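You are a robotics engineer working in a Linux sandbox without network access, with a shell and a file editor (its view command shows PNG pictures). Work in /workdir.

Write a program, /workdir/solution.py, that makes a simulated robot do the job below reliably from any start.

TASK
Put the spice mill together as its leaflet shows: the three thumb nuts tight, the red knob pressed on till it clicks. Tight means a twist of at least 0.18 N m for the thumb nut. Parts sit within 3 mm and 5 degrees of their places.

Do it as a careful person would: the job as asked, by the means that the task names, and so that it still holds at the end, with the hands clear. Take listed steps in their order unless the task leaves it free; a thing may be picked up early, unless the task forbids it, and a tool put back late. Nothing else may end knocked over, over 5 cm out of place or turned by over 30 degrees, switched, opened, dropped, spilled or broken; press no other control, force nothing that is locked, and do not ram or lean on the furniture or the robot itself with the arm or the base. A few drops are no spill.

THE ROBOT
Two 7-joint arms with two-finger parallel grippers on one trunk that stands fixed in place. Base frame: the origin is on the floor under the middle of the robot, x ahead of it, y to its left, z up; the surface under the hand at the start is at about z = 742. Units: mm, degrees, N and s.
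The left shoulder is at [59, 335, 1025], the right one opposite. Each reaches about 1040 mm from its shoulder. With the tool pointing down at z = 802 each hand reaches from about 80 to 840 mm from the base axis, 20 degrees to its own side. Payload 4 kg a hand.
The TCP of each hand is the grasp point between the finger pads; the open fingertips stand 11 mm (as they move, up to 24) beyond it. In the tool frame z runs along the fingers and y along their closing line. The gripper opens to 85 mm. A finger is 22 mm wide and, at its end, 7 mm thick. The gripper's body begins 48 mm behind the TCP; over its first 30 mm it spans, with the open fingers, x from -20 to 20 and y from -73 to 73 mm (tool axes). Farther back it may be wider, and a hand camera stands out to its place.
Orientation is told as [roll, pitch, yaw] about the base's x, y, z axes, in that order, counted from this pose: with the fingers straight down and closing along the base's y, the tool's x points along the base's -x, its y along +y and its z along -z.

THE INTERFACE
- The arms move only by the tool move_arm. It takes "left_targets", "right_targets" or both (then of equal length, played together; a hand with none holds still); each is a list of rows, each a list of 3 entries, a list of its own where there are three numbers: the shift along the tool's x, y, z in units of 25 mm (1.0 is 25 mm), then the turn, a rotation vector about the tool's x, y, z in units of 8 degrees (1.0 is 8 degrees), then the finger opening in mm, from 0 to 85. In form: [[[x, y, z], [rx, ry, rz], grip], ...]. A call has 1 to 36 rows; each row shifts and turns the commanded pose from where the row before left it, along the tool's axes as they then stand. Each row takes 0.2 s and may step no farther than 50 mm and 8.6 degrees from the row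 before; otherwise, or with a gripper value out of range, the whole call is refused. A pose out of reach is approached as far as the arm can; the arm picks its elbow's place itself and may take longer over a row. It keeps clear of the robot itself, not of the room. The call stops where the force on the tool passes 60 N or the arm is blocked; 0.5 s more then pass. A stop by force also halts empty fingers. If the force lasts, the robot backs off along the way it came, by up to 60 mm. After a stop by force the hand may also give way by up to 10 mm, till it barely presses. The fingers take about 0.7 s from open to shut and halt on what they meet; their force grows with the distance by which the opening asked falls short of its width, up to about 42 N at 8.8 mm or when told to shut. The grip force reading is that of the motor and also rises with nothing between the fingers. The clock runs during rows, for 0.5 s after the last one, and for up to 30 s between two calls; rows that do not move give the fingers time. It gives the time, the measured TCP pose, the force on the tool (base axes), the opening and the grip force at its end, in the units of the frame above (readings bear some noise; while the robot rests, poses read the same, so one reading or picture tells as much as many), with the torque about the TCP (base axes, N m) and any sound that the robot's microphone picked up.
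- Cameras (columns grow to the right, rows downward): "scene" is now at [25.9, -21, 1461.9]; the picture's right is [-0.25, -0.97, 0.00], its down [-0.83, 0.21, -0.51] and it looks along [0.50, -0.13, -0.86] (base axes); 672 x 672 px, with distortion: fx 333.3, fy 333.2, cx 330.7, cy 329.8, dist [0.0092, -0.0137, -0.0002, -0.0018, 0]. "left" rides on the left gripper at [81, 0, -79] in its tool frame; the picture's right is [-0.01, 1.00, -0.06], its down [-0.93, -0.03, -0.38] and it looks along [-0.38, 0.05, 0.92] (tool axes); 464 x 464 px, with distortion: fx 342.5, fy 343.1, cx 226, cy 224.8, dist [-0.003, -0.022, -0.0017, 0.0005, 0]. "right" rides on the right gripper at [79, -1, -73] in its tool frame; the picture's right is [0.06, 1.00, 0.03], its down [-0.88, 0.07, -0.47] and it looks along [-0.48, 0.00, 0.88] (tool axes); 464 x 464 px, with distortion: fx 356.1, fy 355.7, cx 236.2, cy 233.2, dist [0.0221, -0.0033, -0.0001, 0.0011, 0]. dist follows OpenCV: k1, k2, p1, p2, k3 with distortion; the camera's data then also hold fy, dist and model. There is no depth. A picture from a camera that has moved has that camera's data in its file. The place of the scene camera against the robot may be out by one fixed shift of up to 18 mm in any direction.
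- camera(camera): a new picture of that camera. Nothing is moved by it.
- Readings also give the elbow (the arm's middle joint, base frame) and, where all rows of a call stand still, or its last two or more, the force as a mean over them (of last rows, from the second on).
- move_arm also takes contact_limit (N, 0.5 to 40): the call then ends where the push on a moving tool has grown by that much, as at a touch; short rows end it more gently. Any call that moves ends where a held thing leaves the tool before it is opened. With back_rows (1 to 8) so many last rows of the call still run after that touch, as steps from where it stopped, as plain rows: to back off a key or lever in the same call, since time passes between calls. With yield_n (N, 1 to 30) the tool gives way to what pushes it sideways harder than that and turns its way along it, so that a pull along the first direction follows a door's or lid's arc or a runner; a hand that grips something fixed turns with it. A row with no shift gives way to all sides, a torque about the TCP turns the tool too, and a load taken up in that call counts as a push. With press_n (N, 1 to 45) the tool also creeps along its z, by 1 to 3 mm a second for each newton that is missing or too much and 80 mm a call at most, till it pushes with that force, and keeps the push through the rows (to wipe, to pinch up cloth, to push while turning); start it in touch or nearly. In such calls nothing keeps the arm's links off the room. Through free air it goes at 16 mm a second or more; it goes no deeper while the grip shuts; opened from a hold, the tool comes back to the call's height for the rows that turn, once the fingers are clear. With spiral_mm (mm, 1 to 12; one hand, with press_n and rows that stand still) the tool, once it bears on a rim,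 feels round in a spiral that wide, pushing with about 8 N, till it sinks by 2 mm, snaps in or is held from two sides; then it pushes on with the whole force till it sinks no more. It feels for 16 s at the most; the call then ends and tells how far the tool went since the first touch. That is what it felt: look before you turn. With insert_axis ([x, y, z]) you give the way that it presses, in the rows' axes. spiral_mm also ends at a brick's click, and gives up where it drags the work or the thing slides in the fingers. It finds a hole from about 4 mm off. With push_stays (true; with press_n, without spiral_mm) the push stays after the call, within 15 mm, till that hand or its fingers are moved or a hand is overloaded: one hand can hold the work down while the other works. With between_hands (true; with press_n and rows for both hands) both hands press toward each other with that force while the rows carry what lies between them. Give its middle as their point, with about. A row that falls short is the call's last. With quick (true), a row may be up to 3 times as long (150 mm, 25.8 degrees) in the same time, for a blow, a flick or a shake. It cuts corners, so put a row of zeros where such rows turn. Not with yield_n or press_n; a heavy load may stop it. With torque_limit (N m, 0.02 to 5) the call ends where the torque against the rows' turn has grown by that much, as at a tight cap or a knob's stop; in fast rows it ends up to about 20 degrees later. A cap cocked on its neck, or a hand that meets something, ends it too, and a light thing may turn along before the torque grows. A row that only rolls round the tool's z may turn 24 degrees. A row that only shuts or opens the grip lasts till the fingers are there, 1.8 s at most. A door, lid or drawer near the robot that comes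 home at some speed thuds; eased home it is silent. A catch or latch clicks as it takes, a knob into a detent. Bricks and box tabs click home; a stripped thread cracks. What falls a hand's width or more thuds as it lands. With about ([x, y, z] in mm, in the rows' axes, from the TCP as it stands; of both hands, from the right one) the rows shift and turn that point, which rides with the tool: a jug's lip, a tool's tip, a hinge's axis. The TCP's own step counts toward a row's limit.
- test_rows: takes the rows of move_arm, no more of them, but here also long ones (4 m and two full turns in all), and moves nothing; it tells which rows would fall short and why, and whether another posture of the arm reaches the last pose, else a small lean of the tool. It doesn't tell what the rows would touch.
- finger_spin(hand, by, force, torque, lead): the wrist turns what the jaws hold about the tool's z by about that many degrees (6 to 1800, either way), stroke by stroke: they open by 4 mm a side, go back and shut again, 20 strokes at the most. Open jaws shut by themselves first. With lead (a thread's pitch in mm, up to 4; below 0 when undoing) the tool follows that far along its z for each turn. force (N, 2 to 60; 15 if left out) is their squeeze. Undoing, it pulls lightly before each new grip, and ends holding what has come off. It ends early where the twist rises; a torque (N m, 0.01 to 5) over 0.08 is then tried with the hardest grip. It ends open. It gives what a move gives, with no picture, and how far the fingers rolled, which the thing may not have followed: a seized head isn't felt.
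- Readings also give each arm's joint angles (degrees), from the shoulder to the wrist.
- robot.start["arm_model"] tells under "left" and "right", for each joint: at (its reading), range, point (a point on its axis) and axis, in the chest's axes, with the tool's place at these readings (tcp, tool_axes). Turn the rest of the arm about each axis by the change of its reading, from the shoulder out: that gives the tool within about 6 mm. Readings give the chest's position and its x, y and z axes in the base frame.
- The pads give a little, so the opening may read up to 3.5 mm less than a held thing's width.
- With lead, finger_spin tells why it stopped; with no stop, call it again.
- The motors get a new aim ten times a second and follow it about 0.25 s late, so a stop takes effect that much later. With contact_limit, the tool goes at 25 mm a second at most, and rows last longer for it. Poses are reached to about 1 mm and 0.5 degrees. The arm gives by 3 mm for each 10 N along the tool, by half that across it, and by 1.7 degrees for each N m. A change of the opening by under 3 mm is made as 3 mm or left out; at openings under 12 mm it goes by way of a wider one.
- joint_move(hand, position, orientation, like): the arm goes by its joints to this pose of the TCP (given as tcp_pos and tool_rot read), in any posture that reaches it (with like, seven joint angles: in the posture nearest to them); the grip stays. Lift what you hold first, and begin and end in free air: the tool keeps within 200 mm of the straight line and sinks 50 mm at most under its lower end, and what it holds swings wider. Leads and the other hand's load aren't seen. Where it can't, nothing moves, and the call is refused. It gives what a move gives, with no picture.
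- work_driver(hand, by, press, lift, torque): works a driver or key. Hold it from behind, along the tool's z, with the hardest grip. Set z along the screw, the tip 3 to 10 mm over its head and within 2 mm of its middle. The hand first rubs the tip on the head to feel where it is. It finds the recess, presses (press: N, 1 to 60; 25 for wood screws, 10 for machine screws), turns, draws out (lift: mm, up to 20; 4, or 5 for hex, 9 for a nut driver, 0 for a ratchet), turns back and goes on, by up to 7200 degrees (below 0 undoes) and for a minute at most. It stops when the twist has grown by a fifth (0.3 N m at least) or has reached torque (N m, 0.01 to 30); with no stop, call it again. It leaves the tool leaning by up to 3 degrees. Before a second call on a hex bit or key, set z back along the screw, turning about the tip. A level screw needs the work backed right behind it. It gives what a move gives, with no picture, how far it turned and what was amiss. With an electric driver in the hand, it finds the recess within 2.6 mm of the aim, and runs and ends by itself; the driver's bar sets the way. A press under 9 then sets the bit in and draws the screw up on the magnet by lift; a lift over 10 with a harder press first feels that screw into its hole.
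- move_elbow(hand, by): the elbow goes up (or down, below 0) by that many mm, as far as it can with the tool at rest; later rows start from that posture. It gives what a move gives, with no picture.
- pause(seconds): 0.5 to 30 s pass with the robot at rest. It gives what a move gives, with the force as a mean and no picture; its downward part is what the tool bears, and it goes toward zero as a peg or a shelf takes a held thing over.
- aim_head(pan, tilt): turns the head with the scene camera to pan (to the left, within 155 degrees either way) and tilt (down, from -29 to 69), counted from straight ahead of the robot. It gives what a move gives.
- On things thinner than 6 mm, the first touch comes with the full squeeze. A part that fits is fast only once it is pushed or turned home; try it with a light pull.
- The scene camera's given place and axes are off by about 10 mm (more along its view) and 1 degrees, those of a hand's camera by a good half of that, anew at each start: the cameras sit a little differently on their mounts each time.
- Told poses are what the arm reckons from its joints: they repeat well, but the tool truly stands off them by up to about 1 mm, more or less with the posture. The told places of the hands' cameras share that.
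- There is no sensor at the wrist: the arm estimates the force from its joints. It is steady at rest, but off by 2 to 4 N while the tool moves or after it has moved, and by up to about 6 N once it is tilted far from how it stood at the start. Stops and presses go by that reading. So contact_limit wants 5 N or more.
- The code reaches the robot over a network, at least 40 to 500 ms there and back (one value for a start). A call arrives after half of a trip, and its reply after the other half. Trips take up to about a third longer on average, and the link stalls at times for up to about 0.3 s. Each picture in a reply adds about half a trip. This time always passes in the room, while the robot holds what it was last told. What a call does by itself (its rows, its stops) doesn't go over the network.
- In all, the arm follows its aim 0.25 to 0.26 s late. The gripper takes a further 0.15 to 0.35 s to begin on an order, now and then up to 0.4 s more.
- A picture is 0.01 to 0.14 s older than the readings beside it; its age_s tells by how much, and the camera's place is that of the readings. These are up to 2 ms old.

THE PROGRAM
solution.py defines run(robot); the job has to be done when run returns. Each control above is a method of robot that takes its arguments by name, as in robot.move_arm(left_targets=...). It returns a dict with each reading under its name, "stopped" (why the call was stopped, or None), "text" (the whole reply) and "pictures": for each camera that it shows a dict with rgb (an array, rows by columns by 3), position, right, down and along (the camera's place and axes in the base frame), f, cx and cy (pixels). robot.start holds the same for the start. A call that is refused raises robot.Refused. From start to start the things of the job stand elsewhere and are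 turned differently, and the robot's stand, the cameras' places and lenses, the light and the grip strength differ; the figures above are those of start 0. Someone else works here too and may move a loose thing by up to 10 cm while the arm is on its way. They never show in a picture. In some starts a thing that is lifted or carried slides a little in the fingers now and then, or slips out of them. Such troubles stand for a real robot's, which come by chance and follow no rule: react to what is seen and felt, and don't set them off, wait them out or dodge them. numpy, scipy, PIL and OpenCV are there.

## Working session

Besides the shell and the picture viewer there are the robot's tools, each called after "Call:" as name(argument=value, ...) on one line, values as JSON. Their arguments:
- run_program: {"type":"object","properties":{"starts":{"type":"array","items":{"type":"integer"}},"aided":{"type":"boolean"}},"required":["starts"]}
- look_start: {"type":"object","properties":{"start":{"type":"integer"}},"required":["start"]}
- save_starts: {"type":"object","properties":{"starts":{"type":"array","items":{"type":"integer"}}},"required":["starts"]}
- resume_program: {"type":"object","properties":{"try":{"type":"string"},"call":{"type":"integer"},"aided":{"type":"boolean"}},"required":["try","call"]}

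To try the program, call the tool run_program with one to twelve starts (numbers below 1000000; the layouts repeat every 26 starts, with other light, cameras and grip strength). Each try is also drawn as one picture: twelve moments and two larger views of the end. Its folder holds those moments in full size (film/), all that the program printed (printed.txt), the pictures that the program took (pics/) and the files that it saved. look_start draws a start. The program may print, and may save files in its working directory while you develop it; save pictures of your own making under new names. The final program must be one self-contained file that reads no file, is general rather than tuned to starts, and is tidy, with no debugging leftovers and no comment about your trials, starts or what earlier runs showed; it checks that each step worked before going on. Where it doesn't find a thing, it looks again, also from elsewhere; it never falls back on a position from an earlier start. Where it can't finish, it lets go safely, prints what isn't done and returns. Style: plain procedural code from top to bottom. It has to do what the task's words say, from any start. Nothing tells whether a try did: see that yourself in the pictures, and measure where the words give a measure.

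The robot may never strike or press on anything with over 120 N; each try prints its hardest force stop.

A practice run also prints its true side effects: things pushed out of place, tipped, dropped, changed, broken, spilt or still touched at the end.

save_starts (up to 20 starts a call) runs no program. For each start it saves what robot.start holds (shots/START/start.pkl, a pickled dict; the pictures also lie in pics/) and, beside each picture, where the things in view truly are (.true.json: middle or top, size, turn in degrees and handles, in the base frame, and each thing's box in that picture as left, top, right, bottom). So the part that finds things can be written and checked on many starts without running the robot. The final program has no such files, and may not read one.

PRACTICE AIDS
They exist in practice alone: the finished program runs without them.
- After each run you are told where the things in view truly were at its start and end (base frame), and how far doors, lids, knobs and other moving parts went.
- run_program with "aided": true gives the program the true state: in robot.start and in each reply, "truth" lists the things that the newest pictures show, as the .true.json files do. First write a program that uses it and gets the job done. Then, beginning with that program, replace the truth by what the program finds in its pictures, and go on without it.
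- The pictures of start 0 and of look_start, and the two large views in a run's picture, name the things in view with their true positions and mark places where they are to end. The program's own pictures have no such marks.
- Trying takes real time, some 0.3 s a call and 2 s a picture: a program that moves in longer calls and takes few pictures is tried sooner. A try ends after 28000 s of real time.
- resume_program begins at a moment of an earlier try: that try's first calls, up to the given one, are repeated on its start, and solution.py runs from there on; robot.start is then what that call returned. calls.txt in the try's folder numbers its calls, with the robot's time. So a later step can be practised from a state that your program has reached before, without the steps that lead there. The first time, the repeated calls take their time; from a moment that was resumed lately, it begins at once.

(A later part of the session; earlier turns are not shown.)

```bash
cd /workdir && cat src/g_*.py src/h_*.py
```

```text
# ---------------------------------------------------------------- keeping clear

@functools.cache
def hand_points(opening):
    """Points all over the hand and wrist, in the tool frame."""
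    solids = finger_solids(opening) + [
        box(-20, 20, -66 - opening / 12, 66 + opening / 12, -100, -48), box(-34, 34, -40, 40, -100, -78),
        box(-56, -35, -17, 17, -128, -88), box(38, 102, -19, 19, -122, -80), box(-46, 75, -46, 46, -175, -130),
        box(-48, 48, -48, 48, -360, -175)]
    points = []
    for s in solids:
        gap = 4 if s.high[2] > 0 else 14
        block = np.array(list(itertools.product(*(np.linspace(a, b, int((b - a) / gap) + 2) for a, b in zip(s.low, s.high)))))
        points.append(block[((block == s.low) | (block == s.high)).any(1)])
    return np.vstack(points)


def besides(*left_out):
    return [thing for thing in now.things if thing.pose is not None and all(thing is not one for one in left_out)]


def height_map(things, margin):
    heights = np.zeros(MAP.shape[:2], np.float32)
    hulls = [apply(sized(thing.pose), solid.hull) for thing in things for solid in SHAPES[thing.kind].solids]
    for hull in sorted(hulls, key=lambda points: points[:, 2].max()):
        fill_hull(heights, cells(hull), float(hull[:, 2].max() - now.table))
    return cv2.dilate(heights, disc(margin))


def headroom(heights, points):
    return (points[:, 2] - now.table - sample(heights, cells(points)[None], cv2.INTER_NEAREST)[0]).min()


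def chart_room(bare):
    """Whatever is neither bare table nor a part is in the way; it is taken to rise steeply from its outline."""
    free = (bare | (height_map(besides(), 20) > 0)).astype(np.uint8)
    free = cv2.morphologyEx(cv2.morphologyEx(free, cv2.MORPH_CLOSE, disc(4)), cv2.MORPH_OPEN, disc(12))
    inward = cv2.distanceTransform(1 - free, cv2.DIST_L2, 3) * CELL
    now.clutter = np.minimum((1 - free) * 15 + 2.7 * inward, np.where(MAP[..., 0] > 780, 300, 70)).astype(np.float32)


def obstacles():
    """The heights to stay over; a thing that was lost may be anywhere near where it was last seen."""
    unsure = [(norm(MAP - thing.last_seen[:2]) < 200) * np.float32(175 if thing is now.body else 60)
              for thing in now.things if thing.pose is None and thing.last_seen is not None]
    return np.max([height_map(besides(now.carried), 20), now.clutter, *unsure], axis=0)


def travel(hand, goal, load=None, step=30):
    """Go to a pose, rising over whatever is on the way. `load` holds the carried points in the tool frame."""
    points = hand_points(round(float(reading(hand, 'opening'))))
    if load is not None:
        points = np.vstack([points, load])
    heights = obstacles()
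    path = [now.aim[hand]] + swing_path(hand, now.aim[hand], goal, step)
    needed = np.array([max(S[2, 3] + 22 - headroom(heights, apply(S, points)) for S in line_path(A, B, 8))
                       for A, B in zip(path[:1] + path, path[1:] + path[-1:])])
    needed = np.maximum(needed, min(path[0][2, 3], goal[2, 3]) if load is not None else [T[2, 3] for T in path])
    levels = np.minimum(np.maximum.accumulate(needed), np.maximum.accumulate(needed[::-1])[::-1])
    marks = [within_reach(hand, shifted(T, (level - T[2, 3]) * UP)) for T, level in zip(path, levels)]
    marks = [path[0]] + marks + [path[-1]]
    stop = play(hand, [T for A, B in zip(marks, marks[1:]) for T in line_path(A, B, step + 8)], rest=2)
    if stop:
        now.failed.append((hand, goal))
        raise Setback(f'the {hand} hand did not get where it should: {stop}')
    raise_elbow(hand)


def rest_pose(hand):
    return pose((480, 520 * SIDE[hand], now.table + 280), hand_axes(0))


def park(hand):
    if apart(now.aim[hand], rest_pose(hand))[0] > 20:
        travel(hand, rest_pose(hand), step=40)
        if elbow_drift(hand) > 20:
            unwind(hand, rest_pose(hand))


def make_way_for(hand):
    park(HANDS[hand == 'left'])


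# ---------------------------------------------------------------- looking around

SURVEY = {'left': [(450, 380), (710, 380), (710, 210), (710, 40), (450, 40), (450, 210)],
          'right': [(450, -450), (710, -450), (710, -290), (710, -130), (450, -130), (450, -290)]}
SURVEY_OFFSETS = [(0, 0), (-70, 80), (40, -80)]
PARTS = ('hopper', 'drawer', 'cover', 'ring', 'crank', 'knob', 'nut', 'nut', 'nut', 'cone', 'sleeve')


def look_down(hand, place, height=330):
    """A picture from straight over a place on the table."""
    make_way_for(hand)
    now.grip[hand] = 85.0
    R = hand_axes(0, angle_between(now.mount[hand][:3, 2], UP))
    eye = np.r_[np.clip(place[0], 380, 740), place[1], now.table + height]
    travel(hand, pose(eye - R @ now.mount[hand][:3, 3], R), step=40)
    return snap(hand)


def survey(offset=(0, 0)):
    return [look_down(hand, np.add(place, offset)) for hand in HANDS for place in SURVEY[hand]]


def viewpoints(hand, target, distance):
    """Poses in reach and clear of everything from which the hand's camera sees the target from several sides."""
    heights, poses = obstacles(), []
    for side, lean in ((-100, 0), (-35, 28), (20, -12), (100, 10)):
        R = hand_axes(bearing(target - shoulder(hand)) + side, lean)
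        for _ in range(4):
            T = pose(target - R @ apply(now.mount[hand], (0, -25, distance)), R)
            T = within_reach(hand, shifted(T, max(0, 30 - headroom(heights, apply(T, hand_points(85)))) * UP))
            R = T[:3, :3]
        poses += [T] if np.isfinite(strain(hand, T)) else []
    return poses


def look_around(target, distance=200, hands=HANDS):
    """Pictures of a place from several sides, by the hand that gets round it best."""
    plans = {hand: viewpoints(hand, target, distance) for hand in hands}
    hand = max(hands, key=lambda hand: len(plans[hand]) - norm(tool(hand)[:3, 3] - target) / 1000)
    make_way_for(hand)
    now.grip[hand], views = 85.0, []
    for T in plans[hand]:
        travel(hand, T, step=40)
        views.append(snap(hand))
    return views


def check_camera(hand):
    """Fit the camera's mount to its own fingers, over a plain piece of table. Returns the pictures."""
    for place in SURVEY[hand][::-1]:
        views = [look_down(hand, np.add(place, (80, 0)))]
        play(hand, [], rest=5)
        now.told_mount[hand] = inverse(tool(hand)) @ snap(hand).tool @ now.told_mount[hand]
        for opening in (55, 25):
            set_grip(hand, opening)
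            views.append(snap(hand))
        set_grip(hand, 85)
        if fit_to_fingers(hand, views) > 0.55:
            return views
    raise GiveUp(f'the {hand} camera does not show its fingers clearly')


def forget_moved(views):
    """Give up the place of each loose thing that these views ought to show but do not."""
    for thing in besides(now.carried):
        if thing.seat is None:
            seen = [sight(view, thing.kind, thing.pose, besides(thing)) for view in showing(views, thing.kind, thing.pose)]
            seen = [one for one in seen if len(one.points) > 0.7 * one.whole]
            if seen and slide(seen, grid(2, 0.5))[0] < 0.6 * FOUND[thing.kind]:
                lose(thing)


def find_missing(views):
    """Look in these views for each part, as it usually lies or on its other end."""
    for thing in now.things:
        if thing.pose is None:
            rests = RESTS[thing.kind]
            on_end = [rest for rest in rests[1:] if thing.kind in ROUND and rest[1] % 180 == 0]
            found = search(thing.kind, rests[:1] + on_end, views)
            if found and found[0][0] > FOUND[thing.kind]:
                thing.pose = found[0][1]


def take_stock():
    """Calibrate the cameras, then find the body, its size, the table's height and every part."""
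    finger_views = [view for hand in HANDS for view in check_camera(hand)]
    views = []
    for offset in SURVEY_OFFSETS:
        views += survey(offset)
        score, body, scale, _ = size_up_body(views)
        if score > FOUND['body']:
            break
    else:
        raise GiveUp("the mill's body is nowhere to be seen")
    now.body.pose, now.scale, now.table = body, scale, body[2, 3]
    close = [view for hand in HANDS[::-1] for view in look_around(apply(body, (0, 0, 70)), 235, [hand])]
    _, now.body.pose, now.scale, now.mount = fit_body(body, scale, close + showing(views, 'body', body), finger_views)
    now.table = now.body.pose[2, 3]
    bare = bare_table(views)
    find_missing(views)
    chart_room(bare)


def lose(thing, last_seen=None):
    thing.last_seen = middle(thing.kind, thing.pose) if last_seen is None else last_seen
    thing.pose = None
    if thing is now.body:
        move_body_to(None)
    else:
        thing.seat = None


def nearer_hand(place):
    return min(HANDS, key=lambda hand: norm((place - shoulder(hand))[:2]))


def inspect(kind, found):
    """Look closely at the best of the finds. Gives the pose of the way of lying that fits best, if any fits."""
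    place, others = middle(kind, found[0][1]), besides()
    views = look_around(place, 235 if kind == 'body' else 190)
    score, T = best_first([home_in(kind, T, views, others, (-10, 0, 10))
                           for _, T in found if norm(middle(kind, T) - place) < 20])[0]
    if kind != 'body':
        askew = fit_leaning(kind, T, views, others)
        score, T = askew if askew[0] > score + 0.05 and apart(askew[1], T)[1] > 5 else (score, T)
    say('inspect', kind, score, tilt_of(T), true_off(kind, T))
    return T if score > 0.75 * FOUND[kind] else None


def find_again(thing):
    """Search where the thing was last seen, then all over the table. It may lie any way up, or on the mill."""
    floors = [0] if now.body.pose is None else [0, LEDGE * now.scale, DECK * now.scale]
    for offset in [None] * (thing.last_seen is not None) + SURVEY_OFFSETS:
        views = survey(offset) if offset else [look_down(nearer_hand(thing.last_seen), thing.last_seen[:2] + step, 310)
                                               for step in ((-110, 0), (0, -70), (0, 70))]
        forget_moved(views)
        found = best_first([find for floor in floors for find in search(thing.kind, RESTS[thing.kind], views, floor)])
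        say('finds', [(round(s, 2), np.round(middle(thing.kind, T)).tolist(), round(tilt_of(T))) for s, T in found[:6]])
        for _ in range(3):
            if found:
                thing.pose = inspect(thing.kind, found)
                if thing.pose is not None:
                    return move_body_to(now.body.pose)
                found = [find for find in found if norm(middle(thing.kind, find[1]) - middle(thing.kind, found[0][1])) > 20]
    raise GiveUp(f'the {thing.kind} is nowhere to be seen')


# ---------------------------------------------------------------- choosing a grip

# Where an upright part is held: the point between the pads, its width there, the lowest height that a
# fingertip may have on it, and the leans of the hand with which it can be fitted, the best first.
GRIPS = {'drawer': ((0, -24, 20), 57.2, 6, (0, -12, 12)),
         'ring': ((0, 0, 14), 39.8, 5.5, (28, 36)),
         'cone': ((0, 0, 26), 19.8, 16, (28, 36)),
         'sleeve': ((0, 0, 28), 15.8, 14, (28, 16, 36)),
         'hopper': ((0, 0, 47), 58.6, 33, (28, 16, 36)),
         'cover': ((0, 0, 15), 28.0, 10, (10, 0)),
         'crank': ((0, 0, 6), 21.6, 1.5, (0, 10, -10)),
         'nut': ((0, 0, 9), 25.6, 3.5, (0,)),
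         'knob': ((0, 0, 23.5), 25.6, 14, (0, 12)),
         'body': ((0, 0, 100), 10.0, 80, (28, 36))}
# Where a part is held that has fallen on its head, or a flat one on its side.
WAISTS = {'drawer': (0, 0, 17), 'ring': (0, 0, 4), 'cone': (0, 0, 3), 'sleeve': (0, 0, 12), 'hopper': (0, 0, 12),
          'cover': (0, 0, 6.5), 'crank': (0, 0, 5), 'nut': (0, 0, 6.5), 'knob': (0, 0, 22)}


def tilt_of(T):
    return angle_between(T[:3, 2], UP)


def grips(kind, T, leans):
    """The ways to take a part that lies at pose T: (tool pose in the part's frame, width, cost)."""
    point, width, lowest, _ = GRIPS[kind]
    fallen, flat = tilt_of(T) > 20, kind in ('drawer', 'crank')
    by_waist = tilt_of(T) > (20 if flat else 130)
    point = apply(sized(T), WAISTS[kind] if by_waist else point)
    room = point[2] - (underside(kind, T) + 1.8 if fallen else T[2, 3] + lowest * now.scale)
    if flat:
        closing = min((T[:3, i] for i in ((0, 2) if kind == 'drawer' else (1, 2))), key=lambda axis: abs(axis[2]))
        headings = bearing(closing) + np.array([90, 270])
    elif abs(T[2, 2]) > 0.94:
        headings = bearing(T[:3, 0]) + np.arange(0, 360, 45 if fallen else 15)
    else:
        headings = bearing(T[:3, 2]) + np.array([0, 180])
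    for heading, (rank, lean), corner in itertools.product(headings, enumerate(leans), (0, 6) if fallen else (0,)):
        R = hand_axes(heading, lean)
        if by_waist:
            width = np.ptp(SHAPES[kind].solids[0].hull @ (R[:, 1] @ T[:3, :3]))
        bite = min(9.0, (room - (11 - corner) * abs(R[2, 0])) / -R[2, 2])
        at = pose(point - R @ (-corner * np.sign(R[2, 0]), 0, fingertip(width * now.scale) - bite), R)
        ears_hidden = 3 * (R[:, 1] @ T[:3, 1]) ** 2 if kind == 'hopper' else 0
        if bite > 0:
            yield inverse(T) @ at, width * now.scale, 0.3 * rank + max(0, 3 - bite) / 2 + corner / 6 + ears_hidden


def hand_cost(hand, T, opening, maps):
    """What speaks against this pose of the hand, reached from above; infinite if it cannot be taken."""
    if T[2, 2] > -0.42 or np.isinf(cost := strain(hand, T) + strain(hand, shifted(T, 70 * UP))):
        return np.inf
    points = apply(T, hand_points(round(opening)))
    close, wide = (headroom(heights, points) for heights in maps)
    if close < 0.5:
        return np.inf
    cost += 4 * sum(who == hand and apart(T, at)[0] < 120 and apart(T, at)[1] < 20 for who, at in now.failed)
    return cost / 2 + 6 * abs(T[2, 1]) + np.clip(-wide / 4, 0, 1.5) + np.clip(-headroom(now.clutter, points) / 2, 0, 20)


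def best_move(thing, T, goals, leans, work_cost=lambda hand, at: 0):
    """The cheapest way for one hand to carry a part from pose T to one of the goals, or None."""
    maps = [height_map(besides(thing), margin) for margin in (2, 8)]
    takes = [(-cost - (16 - spare) / 8 - hand_cost(hand, T @ grip, min(85, width + spare), maps), hand, grip, width, spare)
             for hand in HANDS for grip, width, cost in grips(thing.kind, T, leans) for spare in (16, 8)]
    best, lowest = None, np.inf
    for merit, hand, grip, width, spare in best_first(takes):
        for goal in goals if -merit < lowest else []:
            cost = work_cost(hand, goal @ grip) - merit
            cost += hand_cost(hand, goal @ grip, width + 8, maps) if cost < lowest else 0
            if cost < lowest:
                lowest = cost
                best = SimpleNamespace(hand=hand, grip=grip, width=width, spare=spare, goal=goal, cost=cost,
                                       way_out=None, match=0.0, kept=True)
    return best


# ---------------------------------------------------------------- taking and putting down

def move_body_to(T):
    now.body.pose = T
    for thing in now.things:
        if thing.seat is not None:
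            thing.pose = None if T is None else T @ thing.seat


def ease(hand, T, step=2.5, limit=6.0):
    """Go to a pose slowly. Tells whether it was reached; a touch counts once it comes twice at the same place."""
    for _ in range(6):
        before = tool(hand)
        if not straight(hand, T, step, contact_limit=limit):
            break
        if apart(before, tool(hand))[0] < 1.2:
            break
        step = 1.0
    return apart(T, tool(hand))[0] < 2


def look_at(thing, views):
    """Measure a loose thing that the hand is about to take."""
    kind, others = thing.kind, besides(thing)
    score, T = home_in(kind, thing.pose, views[-1:], others, reach=5)
    if score < 0.6 * FOUND[kind]:
        lose(thing)
        raise Setback(f'the {kind} is no longer where it was')
    yaw = 0.01 if kind in ROUND and abs(T[2, 2]) > 0.94 else 3
    _, thing.pose = refine(kind, T, views, others, (3, 3, 0.5, 0.01, 0.01, yaw))


def grasp(thing, move):
    """Look at the thing closely and grip it. Notes how it sits in the hand as `move.held`."""
    hand = move.hand
    make_way_for(hand)
    now.grip[hand] = 85.0
    travel(hand, shifted(thing.pose @ move.grip, 70 * UP))
    views = [snap(hand)]
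    look_at(thing, views)
    set_grip(hand, move.width + move.spare)
    straight(hand, shifted(thing.pose @ move.grip, 25 * UP), rest=2)
    look_at(thing, views + [snap(hand)])
    if not ease(hand, thing.pose @ move.grip):
        now.failed.append((hand, thing.pose @ move.grip))
        lose(thing)
        raise Setback(f'the fingers met something beside the {thing.kind}')
    settle(hand, thing.pose @ move.grip)
    set_grip(hand, max(0, move.width - 12))
    now.carried, now.move, move.held = thing, move, inverse(tool(hand)) @ thing.pose
    if thing.kind in ROUND:
        axis = move.held[:3, 2]
        move.held = turned_about(move.held, fingertip(move.width) * UP, swing_onto(axis, axis * [1, 0, 1]))
    check_hold(thing, move)


def take(thing, move):
    grasp(thing, move)
    straight(move.hand, shifted(now.aim[move.hand], 30 * UP), 8, rest=2)
    measure_hold(thing, move)


def holding(move):
    return -5 < reading(move.hand, 'opening') - move.width < 3


def check_hold(thing, move):
    if not holding(move):
        raise Setback(f'the {thing.kind} is not in the fingers')


def measure_hold(thing, move):
    """Measure how the part sits in the fingers. It counts as having slid only if that fits clearly better."""
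    check_hold(thing, move)
    kind, view = thing.kind, snap(move.hand)
    T, axes = view.tool @ move.held, view.tool[:3, :3]
    yaw = 0.01 if kind in ROUND and abs(T[2, 2]) > 0.94 else 2
    stayed, tried = refine(kind, T, [view], [], (1, 1, 0.1, 0.1, 0.1, yaw)), []
    shifts = (grid(4, 0.5)[:, :2] * [0.5, 1] + [0, 4]) @ [np.cross(axes[:, 1], UP), -UP]
    for swing in range(-12, 13, 3):
        guess = turned_about(stayed[1], apply(view.tool, 15 * UP), swing * axes[:, 1])
        score, shift = slide([sight(view, kind, guess, [])], shifts)
        tried.append((score - abs(swing) / 300, shifted(guess, shift)))
    slid = refine(kind, best_first(tried)[0][1], [view], [], (1, 0.3, 1, 0.01, 1, 0.01), (3, 2, 2), axes)
    say('   hold', kind, move.match, stayed[0], slid[0], middle(kind, slid[1]) - middle(kind, T), apart(slid[1], T)[1])
    move.match, T = slid if slid[0] > max(stayed[0] + 0.1, 0.7 * move.match) else stayed
    move.held = inverse(view.tool) @ T
    return view


def carry(thing, move, T):
    travel(move.hand, T @ inverse(move.held), apply(sized(move.held), SHAPES[thing.kind].edges[:, :3]), 20)
    check_hold(thing, move)


def let_go(thing, move, T):
    set_grip(move.hand, move.width + 8)
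    now.carried, thing.pose = None, T
    straight(move.hand, shifted(now.aim[move.hand], 45 * UP), 10)


def free_spots(thing, avoid):
    """Places on the bare table with room for the part, the handiest first."""
    taken = (height_map(besides(thing), 0) + height_map([now.body], 25) + now.clutter + avoid) > 0
    room = cv2.distanceTransform(np.uint8(~taken), cv2.DIST_L2, 3) * CELL - SHAPES[thing.kind].radius * now.scale
    reach = np.maximum(*(norm(MAP - shoulder(hand)[:2]) for hand in HANDS))
    merit = (np.minimum(room, 50) / 20 - norm(MAP - thing.pose[:2, 3]) / 250 - np.clip(reach - 650, 0, 100) / 100
             - np.maximum(0, 440 - MAP[..., 0]) / 40)
    merit[(room < 18) | (abs(MAP[..., 0] - 560) > 190) | (abs(MAP[..., 1]) > 480)] = -np.inf
    for _ in range(40):
        cell = np.unravel_index(merit.argmax(), merit.shape)
        if np.isfinite(merit[cell]):
            yield MAP[cell]
        merit[norm(MAP - MAP[cell]) < 50] = -np.inf


def righted(thing):
    """Sets of axes to put the part down with, the best first: upright, turned part of the way, or only swung round."""
    R, tilt = thing.pose[:3, :3], tilt_of(thing.pose)
    axes = [unit(np.cross(R[:, 2], UP))] if tilt < 160 else [R @ turn(yaw * UP)[:, 0] for yaw in range(0, 360, 45)]
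    angles = [105, 90] if tilt > 130 else [tilt]
    for angle in angles + [55] * (tilt > 60 and thing.kind in ('drawer', 'crank')) + [0] * (tilt > 20):
        choices = [turn(yaw * UP) @ turn(angle * axis) @ R for axis in axes for yaw in range(0, 360, 15)]
        yield [R for R in choices if abs(R[2, 2]) > 0.94 or abs(bearing(R[:, 2])) > 110]


def plan_shift(thing, usable, avoid):
    """A move that puts the part on a free spot, if possible so that `usable` holds for its new pose."""
    fallen = tilt_of(thing.pose) > 20
    leans = (40, 50, -30, -40, 60, 0) if fallen else (0, 15, 30, 45, -15)
    for choices in righted(thing):
        upright = choices[0][2, 2] > 0.99
        for choosy, drop in itertools.product((True, False)[not upright:], (0.5, 4)[:1 + fallen]):
            spots = 0
            for spot in free_spots(thing, avoid):
                goals = [resting(thing.kind, R, spot, drop) for R in choices]
                if choosy:
                    goals = goals * bool(usable(goals[0])) if thing.kind in ROUND else list(filter(usable, goals))
                if move := goals and best_move(thing, thing.pose, goals, leans):
                    return move
                if (spots := spots + bool(goals)) == 4:
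                    break
    return None


def set_down(thing, move):
    carry(thing, move, shifted(move.goal, 25 * UP))
    measure_hold(thing, move)
    ease(move.hand, move.goal @ inverse(move.held), 2)
    let_go(thing, move, resting(thing.kind, move.goal[:3, :3], middle(thing.kind, move.goal)))
    if tilt_of(move.goal) > 5:
        lose(thing)


def shift(thing, usable=lambda T: True, avoid=0):
    """Put a part elsewhere on the table, or else a neighbour that keeps the hand from it."""
    loose = [other for other in besides(now.body) if other.seat is None]
    for other in sorted(loose, key=lambda other: norm(other.pose[:3, 3] - thing.pose[:3, 3]))[:4]:
        around = 0 if other is thing else norm(MAP - thing.pose[:2, 3]) < 130
        move = plan_shift(other, usable if other is thing else lambda T: True, avoid + around)
        if move:
            take(other, move)
            return set_down(other, move)
    raise GiveUp(f'no hand can get at the {thing.kind}')


def locate():
    for thing in now.things * 3:
        if thing.pose is None:
            find_again(thing)


def fetch(kind, base, places, work_cost):
    """Pick up such a part with a grip that can take it to one of the places, given in the frame of `base`."""
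    def direct(thing, T):
        return tilt_of(T) < 20 and best_move(thing, T, base.pose @ places, GRIPS[kind][3], work_cost)

    for _ in range(6):
        locate()
        loose = [thing for thing in now.things if thing.kind == kind and thing.seat is None]
        moves = [(-move.cost - apart(thing.pose, move.goal)[0] / 300, thing, move)
                 for thing in loose if (move := direct(thing, thing.pose))]
        if moves:
            _, thing, move = best_first(moves)[0]
            move.base, move.place = base, inverse(base.pose) @ move.goal
            take(thing, move)
            return thing, move
        shift(loose[0], functools.partial(direct, loose[0]), work_area(now.body.pose) * (kind == 'drawer'))
    raise GiveUp(f'the {kind} cannot be held the way it has to go on')


def recover():
    """After a setback: put back what is still held, note what was lost, and lift the hands clear."""
    thing, move = now.carried, now.move
    if thing and holding(move) and thing is not now.body:
        if move.way_out is not None:
            straight(move.hand, move.way_out, 4)
        move.goal = shifted(thing.pose, 0.5 * UP)
        set_down(thing, move)
    elif thing:
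        now.carried = None
        lose(thing, tool(move.hand)[:3, 3])
    for hand in HANDS:
        if tool(hand)[2, 3] < now.table + 230:
            set_grip(hand, reading(hand, 'opening') + 10)
            straight(hand, within_reach(hand, shifted(tool(hand), 70 * UP)), 8)
        raise_elbow(hand)
        if elbow_drift(hand) > 60:
            straight(hand, within_reach(hand, shifted(tool(hand), max(0, now.table + 280 - tool(hand)[2, 3]) * UP)))
            unwind(hand, rest_pose(hand))
```

```bash
cd /workdir && cat src/i_*.py src/j_*.py; cat tmp/dev_head.py
```

```text
# ---------------------------------------------------------------- a place to work

def on_mill(x, y, z, yaw=0):
    return pose(np.multiply((x, y, z), now.scale), turn(yaw * UP))


def work_area(site):
    """The cells that the body crosses on its way to this site, and those over which its drawer goes in there."""
    area = fill_hull(np.zeros(MAP.shape[:2], np.uint8), cells(apply(sized(site), box(-55, 55, -175, -60, 0, 0).hull)))
    if apart(site, now.body.pose)[0] > 1:
        fill_hull(area, cells(np.vstack([apply(sized(T), box(-110, 110, -95, 75, 0, 0).hull) for T in (site, now.body.pose)])))
    return area


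def standing_in(area):
    def edges(thing):
        return cells(apply(sized(thing.pose), SHAPES[thing.kind].edges[:, :3]))

    return [thing for thing in besides(now.body) if sample(area, edges(thing)[None], cv2.INTER_NEAREST).any()]


def site_cost(site):
    """What speaks against building the mill here: the arms' strain over its pins, and all that has to be moved."""
    upright = [(STUD_X, 0, 165), (-STUD_X, 0, 165), (0, 0, 240), (PIN_X, 0, 250), (0, -125, 110), (0, -70, 120)]
    strains = [min(strain(hand, pose(point, hand_axes(0))) for hand in HANDS) for point in apply(sized(site), upright)]
    if max(strains) > 1.9:
        return np.inf
    area, way = work_area(site), apart(site, now.body.pose)[0]
    return (np.square(strains).sum() + 3 * (way > 1) + way / 100 + 2 * len(standing_in(area))
            + np.count_nonzero(area * now.clutter) / 30)


def make_room():
    """Slide the body to where the hands can work on it, and clear the table before the drawer's slot."""
    locate()
    sites = [shifted(now.body.pose, step) for step in grid(300, 20)]
    site = min((T for T in sites if T[0, 3] >= min(430, now.body.pose[0, 3])), key=site_cost)
    for _ in PARTS:
        stays = apart(site, now.body.pose)[0] < 1
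        in_the_way = [thing for thing in standing_in(work_area(site)) if not (stays and thing.kind == 'drawer')]
        if in_the_way:
            shift(in_the_way[0], avoid=work_area(site))
        elif stays:
            return
        else:
            slide_body(site)
            site = now.body.pose if np.isfinite(site_cost(now.body.pose)) else site
    raise Setback('there is no room to work')


def slide_body(site):
    """Draw the body over the table by its spindle, bearing part of its weight."""
    move = best_move(now.body, now.body.pose, [site], GRIPS['body'][3])
    if not move:
        raise GiveUp("no hand can get at the mill's body")
    grasp(now.body, move)
    start, goal = now.aim[move.hand], site @ inverse(move.held)
    play(move.hand, [shifted(start, 3 * UP)] + line_path(shifted(start, 3 * UP), shifted(goal, 3 * UP), 5) + [goal], rest=2)
    check_hold(now.body, move)
    let_go(now.body, move, tool(move.hand) @ move.held)
    views = look_around(apply(now.body.pose, (0, 0, 70)), 235)
    confirm(now.body, *home_in('body', now.body.pose, views, besides(now.body), range(-20, 21, 2), 8))


def confirm(thing, score, T):
    """Take a new measurement of the body or of a part on it, if the pictures bear it out."""
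    if score < 0.6 * FOUND[thing.kind]:
        lose(now.body)
        raise Setback(f'the {thing.kind} is not where it should be')
    if thing is now.body:
        move_body_to(T)
    else:
        thing.pose, thing.seat = T, inverse(now.body.pose) @ T


# ---------------------------------------------------------------- fitting parts

ANY_YAW = range(0, 360, 15)


def tool_for(move, rise=0.0):
    """The tool's pose with the held part this much over its place on the mill."""
    return shifted(move.base.pose @ move.place @ inverse(move.held), rise * UP)


def height_left(move):
    return (tool(move.hand) - tool_for(move))[2, 3]


def measure(base, views):
    """Find the body, or a part on it, anew in these pictures."""
    hiding = besides(base, now.carried)
    if now.carried:
        hiding += [SimpleNamespace(kind=now.carried.kind, pose=view.tool @ now.move.held) for view in views]
    guesses = (base.pose, home_in(base.kind, base.pose, views, hiding, range(-6, 7, 2))[1])
    confirm(base, *best_first([refine(base.kind, guess, views, hiding, (3, 3, 1, 0.01, 0.01, 2)) for guess in guesses])[0])


def hover(poses, opening, work_cost):
    """Bring an empty hand over the easiest of these poses (body frame) and find the body from there."""
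    locate()
    maps = [height_map(besides(*[thing for thing in now.things if thing.kind in ('nut', 'knob')]), m) for m in (2, 8)]

    def cost(choice):
        hand, T = choice[0], now.body.pose @ choice[1]
        gap, twist = apart(T, tool(hand))
        return hand_cost(hand, T, opening, maps) + work_cost(hand, T) + gap / 1000 + twist / 600

    hand, at = choice = min(itertools.product(HANDS, poses), key=cost)
    if np.isinf(cost(choice)):
        raise GiveUp('the mill is out of reach')
    make_way_for(hand)
    now.grip[hand] = 85.0
    travel(hand, shifted(now.body.pose @ at, 70 * UP))
    views = [snap(hand)]
    measure(now.body, views)
    set_grip(hand, opening)
    return hand, at, views


def fitted(kind, x=None):
    """The part of this kind that is on the mill, if need be at this x, or None."""
    return next((thing for thing in now.things if thing.kind == kind and thing.seat is not None
                 and (x is None or abs(thing.seat[0, 3] - x) < 20)), None)


def thread_on(thing, move, pin_top, enough):
    """Bring the part over its pin, measure both with the same camera, and let it down."""
    rise = pin_top * now.scale - move.place[2, 3]
    back = -unit(tool_for(move)[:3, 0] * [1, 1, 0])
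    carry(thing, move, shifted(move.base.pose @ move.place, (rise + 45) * UP + 25 * back))
    views = [measure_hold(thing, move)]
    straight(move.hand, tool_for(move, rise + 40))
    check_hold(thing, move)
    straight(move.hand, tool_for(move, rise + 10), 8, rest=3)
    if holding(move):
        measure(move.base, views + [measure_hold(thing, move)])
        move.way_out = tool_for(move, rise + 25)
        settle(move.hand, tool_for(move, rise + 3), move.held[:3, 3], 0.25)
        lower(thing, move, enough)
    move.kept = holding(move)


def lower(thing, move, enough):
    """Let the part down till it is no more than `enough` over its place, feeling for the hole if it sticks."""
    for _ in range(4):
        if holding(move):
            ease(move.hand, tool_for(move), 2.5 if height_left(move) > 30 else 1.2)
        say('   left', height_left(move))
        if height_left(move) < enough or not holding(move):
            return
        play(move.hand, [], rest=3, press_n=8, spiral_mm=3, insert_axis=(-now.aim[move.hand][2, :3]).tolist())
        move.place = shifted(move.place, ((tool(move.hand) - tool_for(move))[:3, 3] * [1, 1, 0]) @ move.base.pose[:3, :3])
    raise Setback(f'the {thing.kind} does not go on')


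def gap_of(thing, views):
    """How far a part on the mill stands out from its seat; infinite if the pictures do not show it there."""
    axes = now.body.pose[:3, :3] @ turn((90, 0, 0)) if thing.kind == 'drawer' else np.eye(3)
    others, guess = besides(thing), shifted(thing.pose, 3 * axes[:, 2])
    shifts = np.array(list(itertools.product((-0.7, 0, 0.7), (-0.7, 0, 0.7), np.arange(-5, 10, 0.3))))
    _, shift = slide([sight(view, thing.kind, guess, others) for view in views], shifts @ axes.T)
    score, T = refine(thing.kind, shifted(guess, shift), views, others, (0.3, 0.3, 2, 0.01, 0.01, 0.3), (3, 2, 2), axes)
    say('   gap', thing.kind, (T - thing.pose)[:3, 3] @ axes, score)
    return (T - thing.pose)[:3, 3] @ axes[:, 2] if score > 0.22 else np.inf


def check_seat(thing, slack):
    """Make sure that a part sits where it was put, looking from several sides if one picture leaves doubt."""
    locate()
    hand = min(HANDS, key=lambda hand: apart(tool(hand), thing.pose)[0])
    if now.move.kept and gap_of(thing, [snap(hand)]) < slack:
        return
    views = look_around(middle(thing.kind, thing.pose))
    measure(now.body, views)
    if gap_of(thing, views) > slack:
        score, T = fit_leaning(thing.kind, thing.pose, views, besides(thing))
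        say('   askew', score, tilt_of(T), true_off(thing.kind, T))
        if apart(T, thing.pose)[0] > slack or score < 0.22:
            lose(thing)
            thing.pose = T if score > 0.75 * FOUND[thing.kind] else None
            raise Setback(f'the {thing.kind} does not sit where it should')


def stack(kind, height, drop, yaws=ANY_YAW):
    """Thread a part on the spindle and let it go `drop` over its seat."""
    def work_cost(hand, at):
        return strain(hand, shifted(at, (SPINDLE_TOP - height + 40) * UP)) / 2

    if not fitted(kind):
        thing, move = fetch(kind, now.body, [on_mill(0, 0, height + drop, yaw) for yaw in yaws], work_cost)
        thread_on(thing, move, SPINDLE_TOP, 3.5)
        thing.seat = on_mill(0, 0, height, bearing(move.place[:3, 0]))
        let_go(thing, move, now.body.pose @ thing.seat)
    check_seat(fitted(kind), 3.5)


# ---------------------------------------------------------------- the drawer

DRAWER_HOME, PULL_END = -4.7, -56.3


def start_drawer():
    """Slide the drawer into its slot as far as the fingers allow."""
    def work_cost(hand, at):
        return strain(hand, shifted(at, 60 * UP - 55 * now.body.pose[:3, 1]))

    thing, move = fetch('drawer', now.body, [on_mill(0, -45, LEDGE + 1.6)], work_cost)
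    carry(thing, move, now.body.pose @ on_mill(0, -30, 185))
    views = [snap(move.hand)]
    carry(thing, move, now.body.pose @ on_mill(0, -105, 75))
    measure(now.body, views + [measure_hold(thing, move)])
    move.way_out = shifted(tool_for(move), -51 * now.scale * now.body.pose[:3, 1])
    straight(move.hand, shifted(move.way_out, 12 * UP), 10)
    settle(move.hand, move.way_out)
    ease(move.hand, tool_for(move))
    check_hold(thing, move)
    if apart(tool(move.hand), tool_for(move))[0] > 8:
        raise Setback('the drawer does not go in')
    thing.seat = on_mill(0, -45, LEDGE)
    let_go(thing, move, now.body.pose @ thing.seat)


def shut_drawer():
    """Push the drawer home by its pull, with the shut fingers."""
    def work_cost(hand, at):
        return strain(hand, shifted(at, 60 * now.body.pose[:3, 1]))

    if not fitted('drawer'):
        start_drawer()
    pushing = [pose(on_mill(0, -119, 22)[:3, 3], R) @ pose((-edge, 0, -fingertip(0)))
               for R, edge in ((hand_axes(270), -11), (hand_axes(90, 28), 11))]
    hand, at, _ = hover(pushing, 0, work_cost)
    home = shifted(at, (0, (119 + DRAWER_HOME + PULL_END) * now.scale, 0))
    ease(hand, now.body.pose @ at, 5)
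    ease(hand, now.body.pose @ shifted(home, (0, 3.5, 0)), 2)
    short = (home - inverse(now.body.pose) @ tool(hand))[1, 3]
    say('drawer short', short)
    straight(hand, now.body.pose @ at)
    straight(hand, shifted(now.body.pose @ at, 70 * UP))
    if short > 5:
        raise Setback('the drawer sticks')
    fitted('drawer').seat = on_mill(0, DRAWER_HOME, LEDGE)
    move_body_to(now.body.pose)
    set_grip(hand, 85)
    check_seat(fitted('drawer'), 3.5)


# ---------------------------------------------------------------- the thumb nuts

PITCH = 1.0


def rolled(T, angle):
    return moved_by(T, (0, 0, 0, 0, 0, angle))


def rolling(T, start, end):
    return [rolled(T, angle) for angle in np.linspace(start, end, int(abs(end - start) / 23.5) + 2)[1:]]


def swing_at(x):
    """How far the hand may roll either way over a stud; beside the hopper its knuckles have little room."""
    return 35 if x else 58


def rolling_cost(x, hand, at):
    if x and abs(at[:3, 0] @ now.body.pose[:3, 0]) < 0.99:
        return np.inf
    return max(strain(hand, rolled(at, side * swing_at(x))) for side in (1, -1))


def set_nut(x, height, stud_top):
    """Put a nut on its stud and start it on the thread."""
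    places = [on_mill(x, 0, height, yaw) for yaw in ANY_YAW]
    thing, move = fetch('nut', now.body, places, functools.partial(rolling_cost, x))
    thread_on(thing, move, stud_top, 8.5)
    if move.kept:
        straight(move.hand, tool_for(move, height_left(move) - 0.7), 1)
        play(move.hand, rolling(now.aim[move.hand], 0, swing_at(x)))
    thing.seat = on_mill(x, 0, height)
    let_go(thing, move, now.body.pose @ thing.seat)


def spin(hand, at, angle, torque):
    """One stroke on a nut with the hardest grip. Tells whether the twist rose to this torque."""
    straight(hand, rolled(at, -angle / 2))
    now.reply = now.robot.finger_spin(hand=hand, by=angle, force=60, torque=torque, lead=PITCH)
    now.aim[hand], now.grip[hand] = tool(hand), float(min(85, reading(hand, 'opening')))
    return 'twist' in (now.reply['stopped'] or '')


def run_down(thing, hand, at, swing, gap):
    """Turn a nut in light strokes till the pictures show that it sinks no more."""
    width = GRIPS['nut'][1] * now.scale
    for attempt in range(12):
        here = shifted(at, np.clip(gap - 0.5, 0, 10) * UP)
        if not ease(hand, here, 4):
            raise Setback('the fingers met something beside the nut')
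        settle(hand, here)
        here, strokes = now.aim[hand], int(np.clip(gap / PITCH * 180 / swing, 3, 8))
        stroke = [None, width - 2, *rolling(here, -swing, swing), None, width + 8]
        again = (rolling(here, swing, -swing) + stroke) * (strokes - 1)
        if play(hand, rolling(here, 0, -swing) + stroke + again + rolling(here, swing, 0), rest=2):
            raise Setback('the hand met something while it turned the nut')
        before, gap = gap, gap_of(thing, [snap(hand)])
        if np.isinf(gap):
            raise Setback('the nut is out of sight')
        if attempt and gap < 3 and before - gap < 0.5 * PITCH * strokes * swing / 180:
            return
    raise Setback('the nut does not go down')


def screw_on(x, height, stud_top):
    """Run a nut down its stud, then turn it with the hardest grip till the twist has shown twice that it is tight."""
    if not fitted('nut', x):
        set_nut(x, height, stud_top)
    thing, swing, width = fitted('nut', x), swing_at(x), GRIPS['nut'][1] * now.scale
    check_seat(thing, 13)
    seat = thing.seat[:3, 3] + (fingertip(width) + 3.5 * now.scale) * UP
    hand, at, views = hover([pose(seat, hand_axes(yaw)) for yaw in ANY_YAW], width + 10, functools.partial(rolling_cost, x))
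    at, proofs = now.body.pose @ at, 0
    run_down(thing, hand, at, swing, gap_of(thing, views))
    for angle, torque in [(2 * swing, 0.33), (40, 0.25)] * 8:
        if proofs < 2:
            proofs += spin(hand, at, angle, torque)
    straight(hand, at)
    straight(hand, shifted(at, 45 * UP), 10)
    if proofs < 2:
        raise Setback('the nut does not get tight')


# ---------------------------------------------------------------- the knob

def press(hand, forces):
    """Push down ever harder. Tells whether something clicked."""
    for force in forces:
        play(hand, [], rest=6, press_n=force)
        if any(sound in (now.reply.get('heard') or '') for sound in ('snap', 'click')):
            return True
    return False


def set_knob():
    """Put the knob on the crank's pin and push it as hard as the grip holds."""
    crank = fitted('crank')
    thing, move = fetch('knob', crank, [on_mill(PIN_X, 0, 7.3, yaw) for yaw in ANY_YAW], lambda hand, at: 0)
    thread_on(thing, move, PIN_TOP, 9.0)
    now.clicked = move.kept and press(move.hand, [17])
    thing.seat = crank.seat @ move.place
    let_go(thing, move, now.body.pose @ thing.seat)


def click_knob():
    """Put the knob on; unless it clicks at once, press on it with the shut fingers."""
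    if not fitted('knob'):
        set_knob()
    knob = fitted('knob')
    check_seat(knob, 4 if now.clicked else 12)
    if not now.clicked:
        top = apply(sized(knob.seat), (0, 0, 32.5)) + fingertip(0) * UP
        hand, at, _ = hover([pose(top, hand_axes(yaw)) for yaw in ANY_YAW], 0, lambda hand, at: 0)
        ease(hand, shifted(now.body.pose @ at, -2 * UP))
        now.clicked = press(hand, [25, 35, 45])
        straight(hand, shifted(tool(hand), 45 * UP), 10)
    if not now.clicked:
        raise Setback('the knob does not click')


# ---------------------------------------------------------------- the whole job

STEPS = [('finding the parts', take_stock),
         ('making room for the work', make_room),
         ('putting the drawer in', shut_drawer),
         ('fitting the ring', stack, 'ring', 61.5, 3),
         ('fitting the cone', stack, 'cone', 61.5, 4),
         ('fitting the sleeve', stack, 'sleeve', 91.6, 2),
         ('fitting the hopper', stack, 'hopper', 61.5, 1.2, (0, 180)),
         ('screwing the first nut on', screw_on, -STUD_X, 67.0, STUD_TOP),
         ('screwing the second nut on', screw_on, STUD_X, 67.0, STUD_TOP),
         ('fitting the cover', stack, 'cover', 111.3, 1.2),
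         ('fitting the crank', stack, 'crank', 131.3, 0.7, (2,)),
         ('screwing the top nut on', screw_on, 0, 141.6, SPINDLE_TOP),
         ('pressing the knob on', click_knob),
         ('checking that the top nut is still tight', screw_on, 0, 141.6, SPINDLE_TOP)]


def begin(robot):
    now.robot, now.reply, now.carried, now.move, now.failed = robot, robot.start, None, None, []
    now.aim = {hand: tool(hand) for hand in HANDS}
    now.grip = {hand: 85.0 for hand in HANDS}
    now.told_mount = {hand: inverse(tool(hand)) @ camera_pose(robot.start['pictures'][hand]) for hand in HANDS}
    now.mount = dict(now.told_mount)
    now.wood = {hand: [] for hand in HANDS}
    now.scale, now.table = 1.0, 742.0
    now.clutter = np.zeros(MAP.shape[:2], np.float32)
    now.things = [SimpleNamespace(kind=kind, pose=None, seat=None, last_seen=None) for kind in ('body',) + PARTS]
    now.body = now.things[0]


def carry_out(step, *arguments):
    for attempt in range(7):
        try:
            if attempt:
                recover()
            return step(*arguments)
        except (Setback, now.robot.Refused) as setback:
            print(f'Setback: {setback}')
    raise GiveUp('it went wrong too often')


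def withdraw():
    """Set down whatever is held on what is under it, and take both hands away."""
    if now.carried and holding(now.move):
        hand = now.move.hand
        ease(hand, shifted(tool(hand), (now.table + 25 - tool(hand)[2, 3]) * UP), 4)
        let_go(now.carried, now.move, tool(hand) @ now.move.held)
    recover()
    for hand in sorted(HANDS, key=lambda hand: abs(tool(hand)[1, 3])):
        try:
            park(hand)
        except Setback as setback:
            print(f'Setback: {setback}')


def run(robot):
    begin(robot)
    for done, (name, *step) in enumerate(STEPS):
        try:
            carry_out(*step)
        except GiveUp as reason:
            print(f'Stopped at {name}: {reason}. Not done:', ', '.join(entry[0] for entry in STEPS[done:]))
            break
    else:
        print('The mill is put together: the three nuts are tight and the knob has clicked.')
    withdraw()

import time, pickle, os, traceback
np.set_printoptions(precision=2, suppress=True, linewidth=200, legacy='1.25')
DEV = SimpleNamespace(calls=0, log=[], n=0)
LOG = open('log.txt', 'a'); JOINTS = open('joints.txt', 'a')
def held_truth(T):
    th = getattr(now, 'carried', None)
    t = true_of(th.kind if th else 'nut', T[:3, 3])
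    if t is None or (not th and norm(np.array(t['centre']) - T[:3, 3]) > 40): return ''
    return '%s %s tilt %s yaw %s' % (t['name'].split()[-1], np.round(apply(inverse(T), t['centre']), 1), t.get('tilt'), t['yaw'])
class Spy:
    def __init__(self, robot):
        self._r = robot; self.start = robot.start; self.Refused = robot.Refused
    def __getattr__(self, name):
        def call(**kw):
            r = getattr(self._r, name)(**kw); DEV.calls += 1; DEV.truth = r.get('truth') or []
            if name != 'camera':
                h = kw.get('hand') or ('left' if 'left_targets' in kw else 'right')
                T = pose(r[h + '_tcp_pos'], hand_axes(r[h + '_tool_rot'][2] - 180, r[h + '_tool_rot'][1], r[h + '_tool_rot'][0]))
                print(DEV.calls, name, h[0], np.round(r[h + '_tcp_pos']).astype(int), np.round(r[h + '_tool_rot']).astype(int), np.round(r[h + '_joint angles']).astype(int),
                      'off', np.round(r[h + '_joint angles'] - posture(h, T)).astype(int), int(norm(stretch(h, T))), 'open', r[h + '_opening'], r[h + '_grip_force'], 'F', r[h + '_force'], held_truth(T), file=JOINTS, flush=True)
                extra = {k: v for k, v in kw.items() if not k.endswith('_targets')}
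                lines = [l for l in r['text'].split('\n') if l.strip() and not l.startswith(('time', 'left_', 'right_', 'chest', 'head', 'left joints', 'right joints'))]
                if r.get('stopped') or lines or name != 'move_arm':
                    h = kw.get('hand') or ('left' if 'left_targets' in kw else 'right')
                    say('   >', name, extra, ' | '.join(lines).replace("the force on the tool changed by as much as was asked; the commanded pose now lies on the row's line, as far along as the tool got", 'touch')[:420], r.get(h + '_force'))
            return r
        return call
def say(*a):
    a = [round(float(x), 2) if isinstance(x, (float, np.floating)) else np.round(x) if isinstance(x, tuple) and all(isinstance(y, float) for y in x) else x for x in a]
    print('%4d %4.0f' % (DEV.calls, now.reply.get('time', 0)), *a, flush=True, file=LOG)
def draw(view, seens, N=None, gamma=.7):
    im = (255 * (view.rgb[:, :, ::-1] / 255.).clip(0, 1) ** gamma).astype(np.uint8)
    P = np.vstack([s.pixels for s in seens])
    if N is None or not len(P): M = np.array([[1., 0, 0], [0, 1, 0]]); N = 232
    else:
        lo, hi = P.min(0), P.max(0); c = (lo + hi) / 2; r = (hi - lo).max() * .6 + 8
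        M = np.array([[N / r, 0, N - c[0] * N / r], [0, N / r, N - c[1] * N / r]])
    im = cv2.warpAffine(im, M, (2 * N, 2 * N), flags=cv2.INTER_CUBIC)
    for s, col in zip(seens, [(255, 255, 0), (0, 255, 0), (255, 0, 255), (0, 0, 255)] * 9):
        for q in s.pixels @ M[:, :2].T + M[:, 2]: cv2.circle(im, (int(round(q[0])), int(round(q[1]))), 1, col, -1)
    return im
_refine = refine
def checkpoint(name):
    d = {k: v for k, v in vars(now).items() if k not in ('robot', 'reply')}
    pickle.dump((DEV.calls, d), open('cp_%s.pkl' % name, 'wb')); say('checkpoint', name)
def restore(robot, path):
    DEV.calls, d = pickle.load(open(path, 'rb')); vars(now).update(d); now.robot, now.reply = robot, robot.start

_make_view = make_view
def make_view(hand, picture, opening):
    v = _make_view(hand, picture, opening); v.call = DEV.calls; return v
FITS = open('fits.pkl', 'ab')
def refine(kind, T, views, others, *a, **k):
    import sys
    score, F = _refine(kind, T, views, others, *a, **k)
    f = sys._getframe(1); names = []
    while f is not None: names.append(f.f_code.co_name); f = f.f_back
    who = names[1] if names[0] == 'home_in' else names[0]
    if 'search' not in names and views:
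        DEV.n += 1
        say('  fit', DEV.n, who, kind, '%.2f' % score, middle(kind, F) - middle(kind, T), turn_vector(F[:3, :3] @ T[:3, :3].T), true_off(kind, F))
        cv2.imwrite('f%03d_%s_%s.jpg' % (DEV.n, who, kind), draw(views[-1], [sight(views[-1], kind, F, others)], None if kind == 'body' else 160))
        pickle.dump(dict(n=DEV.n, who=who, kind=kind, T=T, F=F, views=[(v.call, v.opening) for v in views], others=[(o.kind, o.pose) for o in others], truth=DEV.truth), FITS); FITS.flush()
    return score, F
DEV.truth = []
def true_of(kind, near):
    ts = [t for t in DEV.truth if t['name'].endswith(kind)]
    return min(ts, key=lambda t: norm(np.array(t['centre']) - near)) if ts else None
def true_off(kind, F):
    t = true_of(kind, middle(kind, F))
    return '' if t is None else 'true %s tilt %s' % (np.round(np.array(t['centre']) - middle(kind, F), 1), t.get('tilt'))
_print = print
def print(*a, **k):
    _print(*a, **k)
    if 'file' not in k: say('PRINT', *a)
_carry_out = carry_out
def carry_out(step, *arguments):
    try:
        _carry_out(step, *arguments)
    except GiveUp: raise
    except Exception:
        say(traceback.format_exc()); raise GiveUp('bug')
    DEV.step = getattr(DEV, 'step', 0) + 1
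    checkpoint('%02d' % DEV.step); say('DONE', step.__name__, *arguments[:1])
def report():
    b = true_of('body', np.zeros(3))
    if b is None: return
    s = sum(b['size']) / 464; R = turn(b['yaw'] * UP); o = np.array(b['centre']) - s * R @ (0, -10, 77)
    for t in DEV.truth:
        if t['name'].split()[-1] in SHAPES and t is not b:
            say('END', t['name'], np.round((np.array(t['centre']) - o) @ R / s, 1), wrap(t['yaw'] - b['yaw']), t['tilt'])
```

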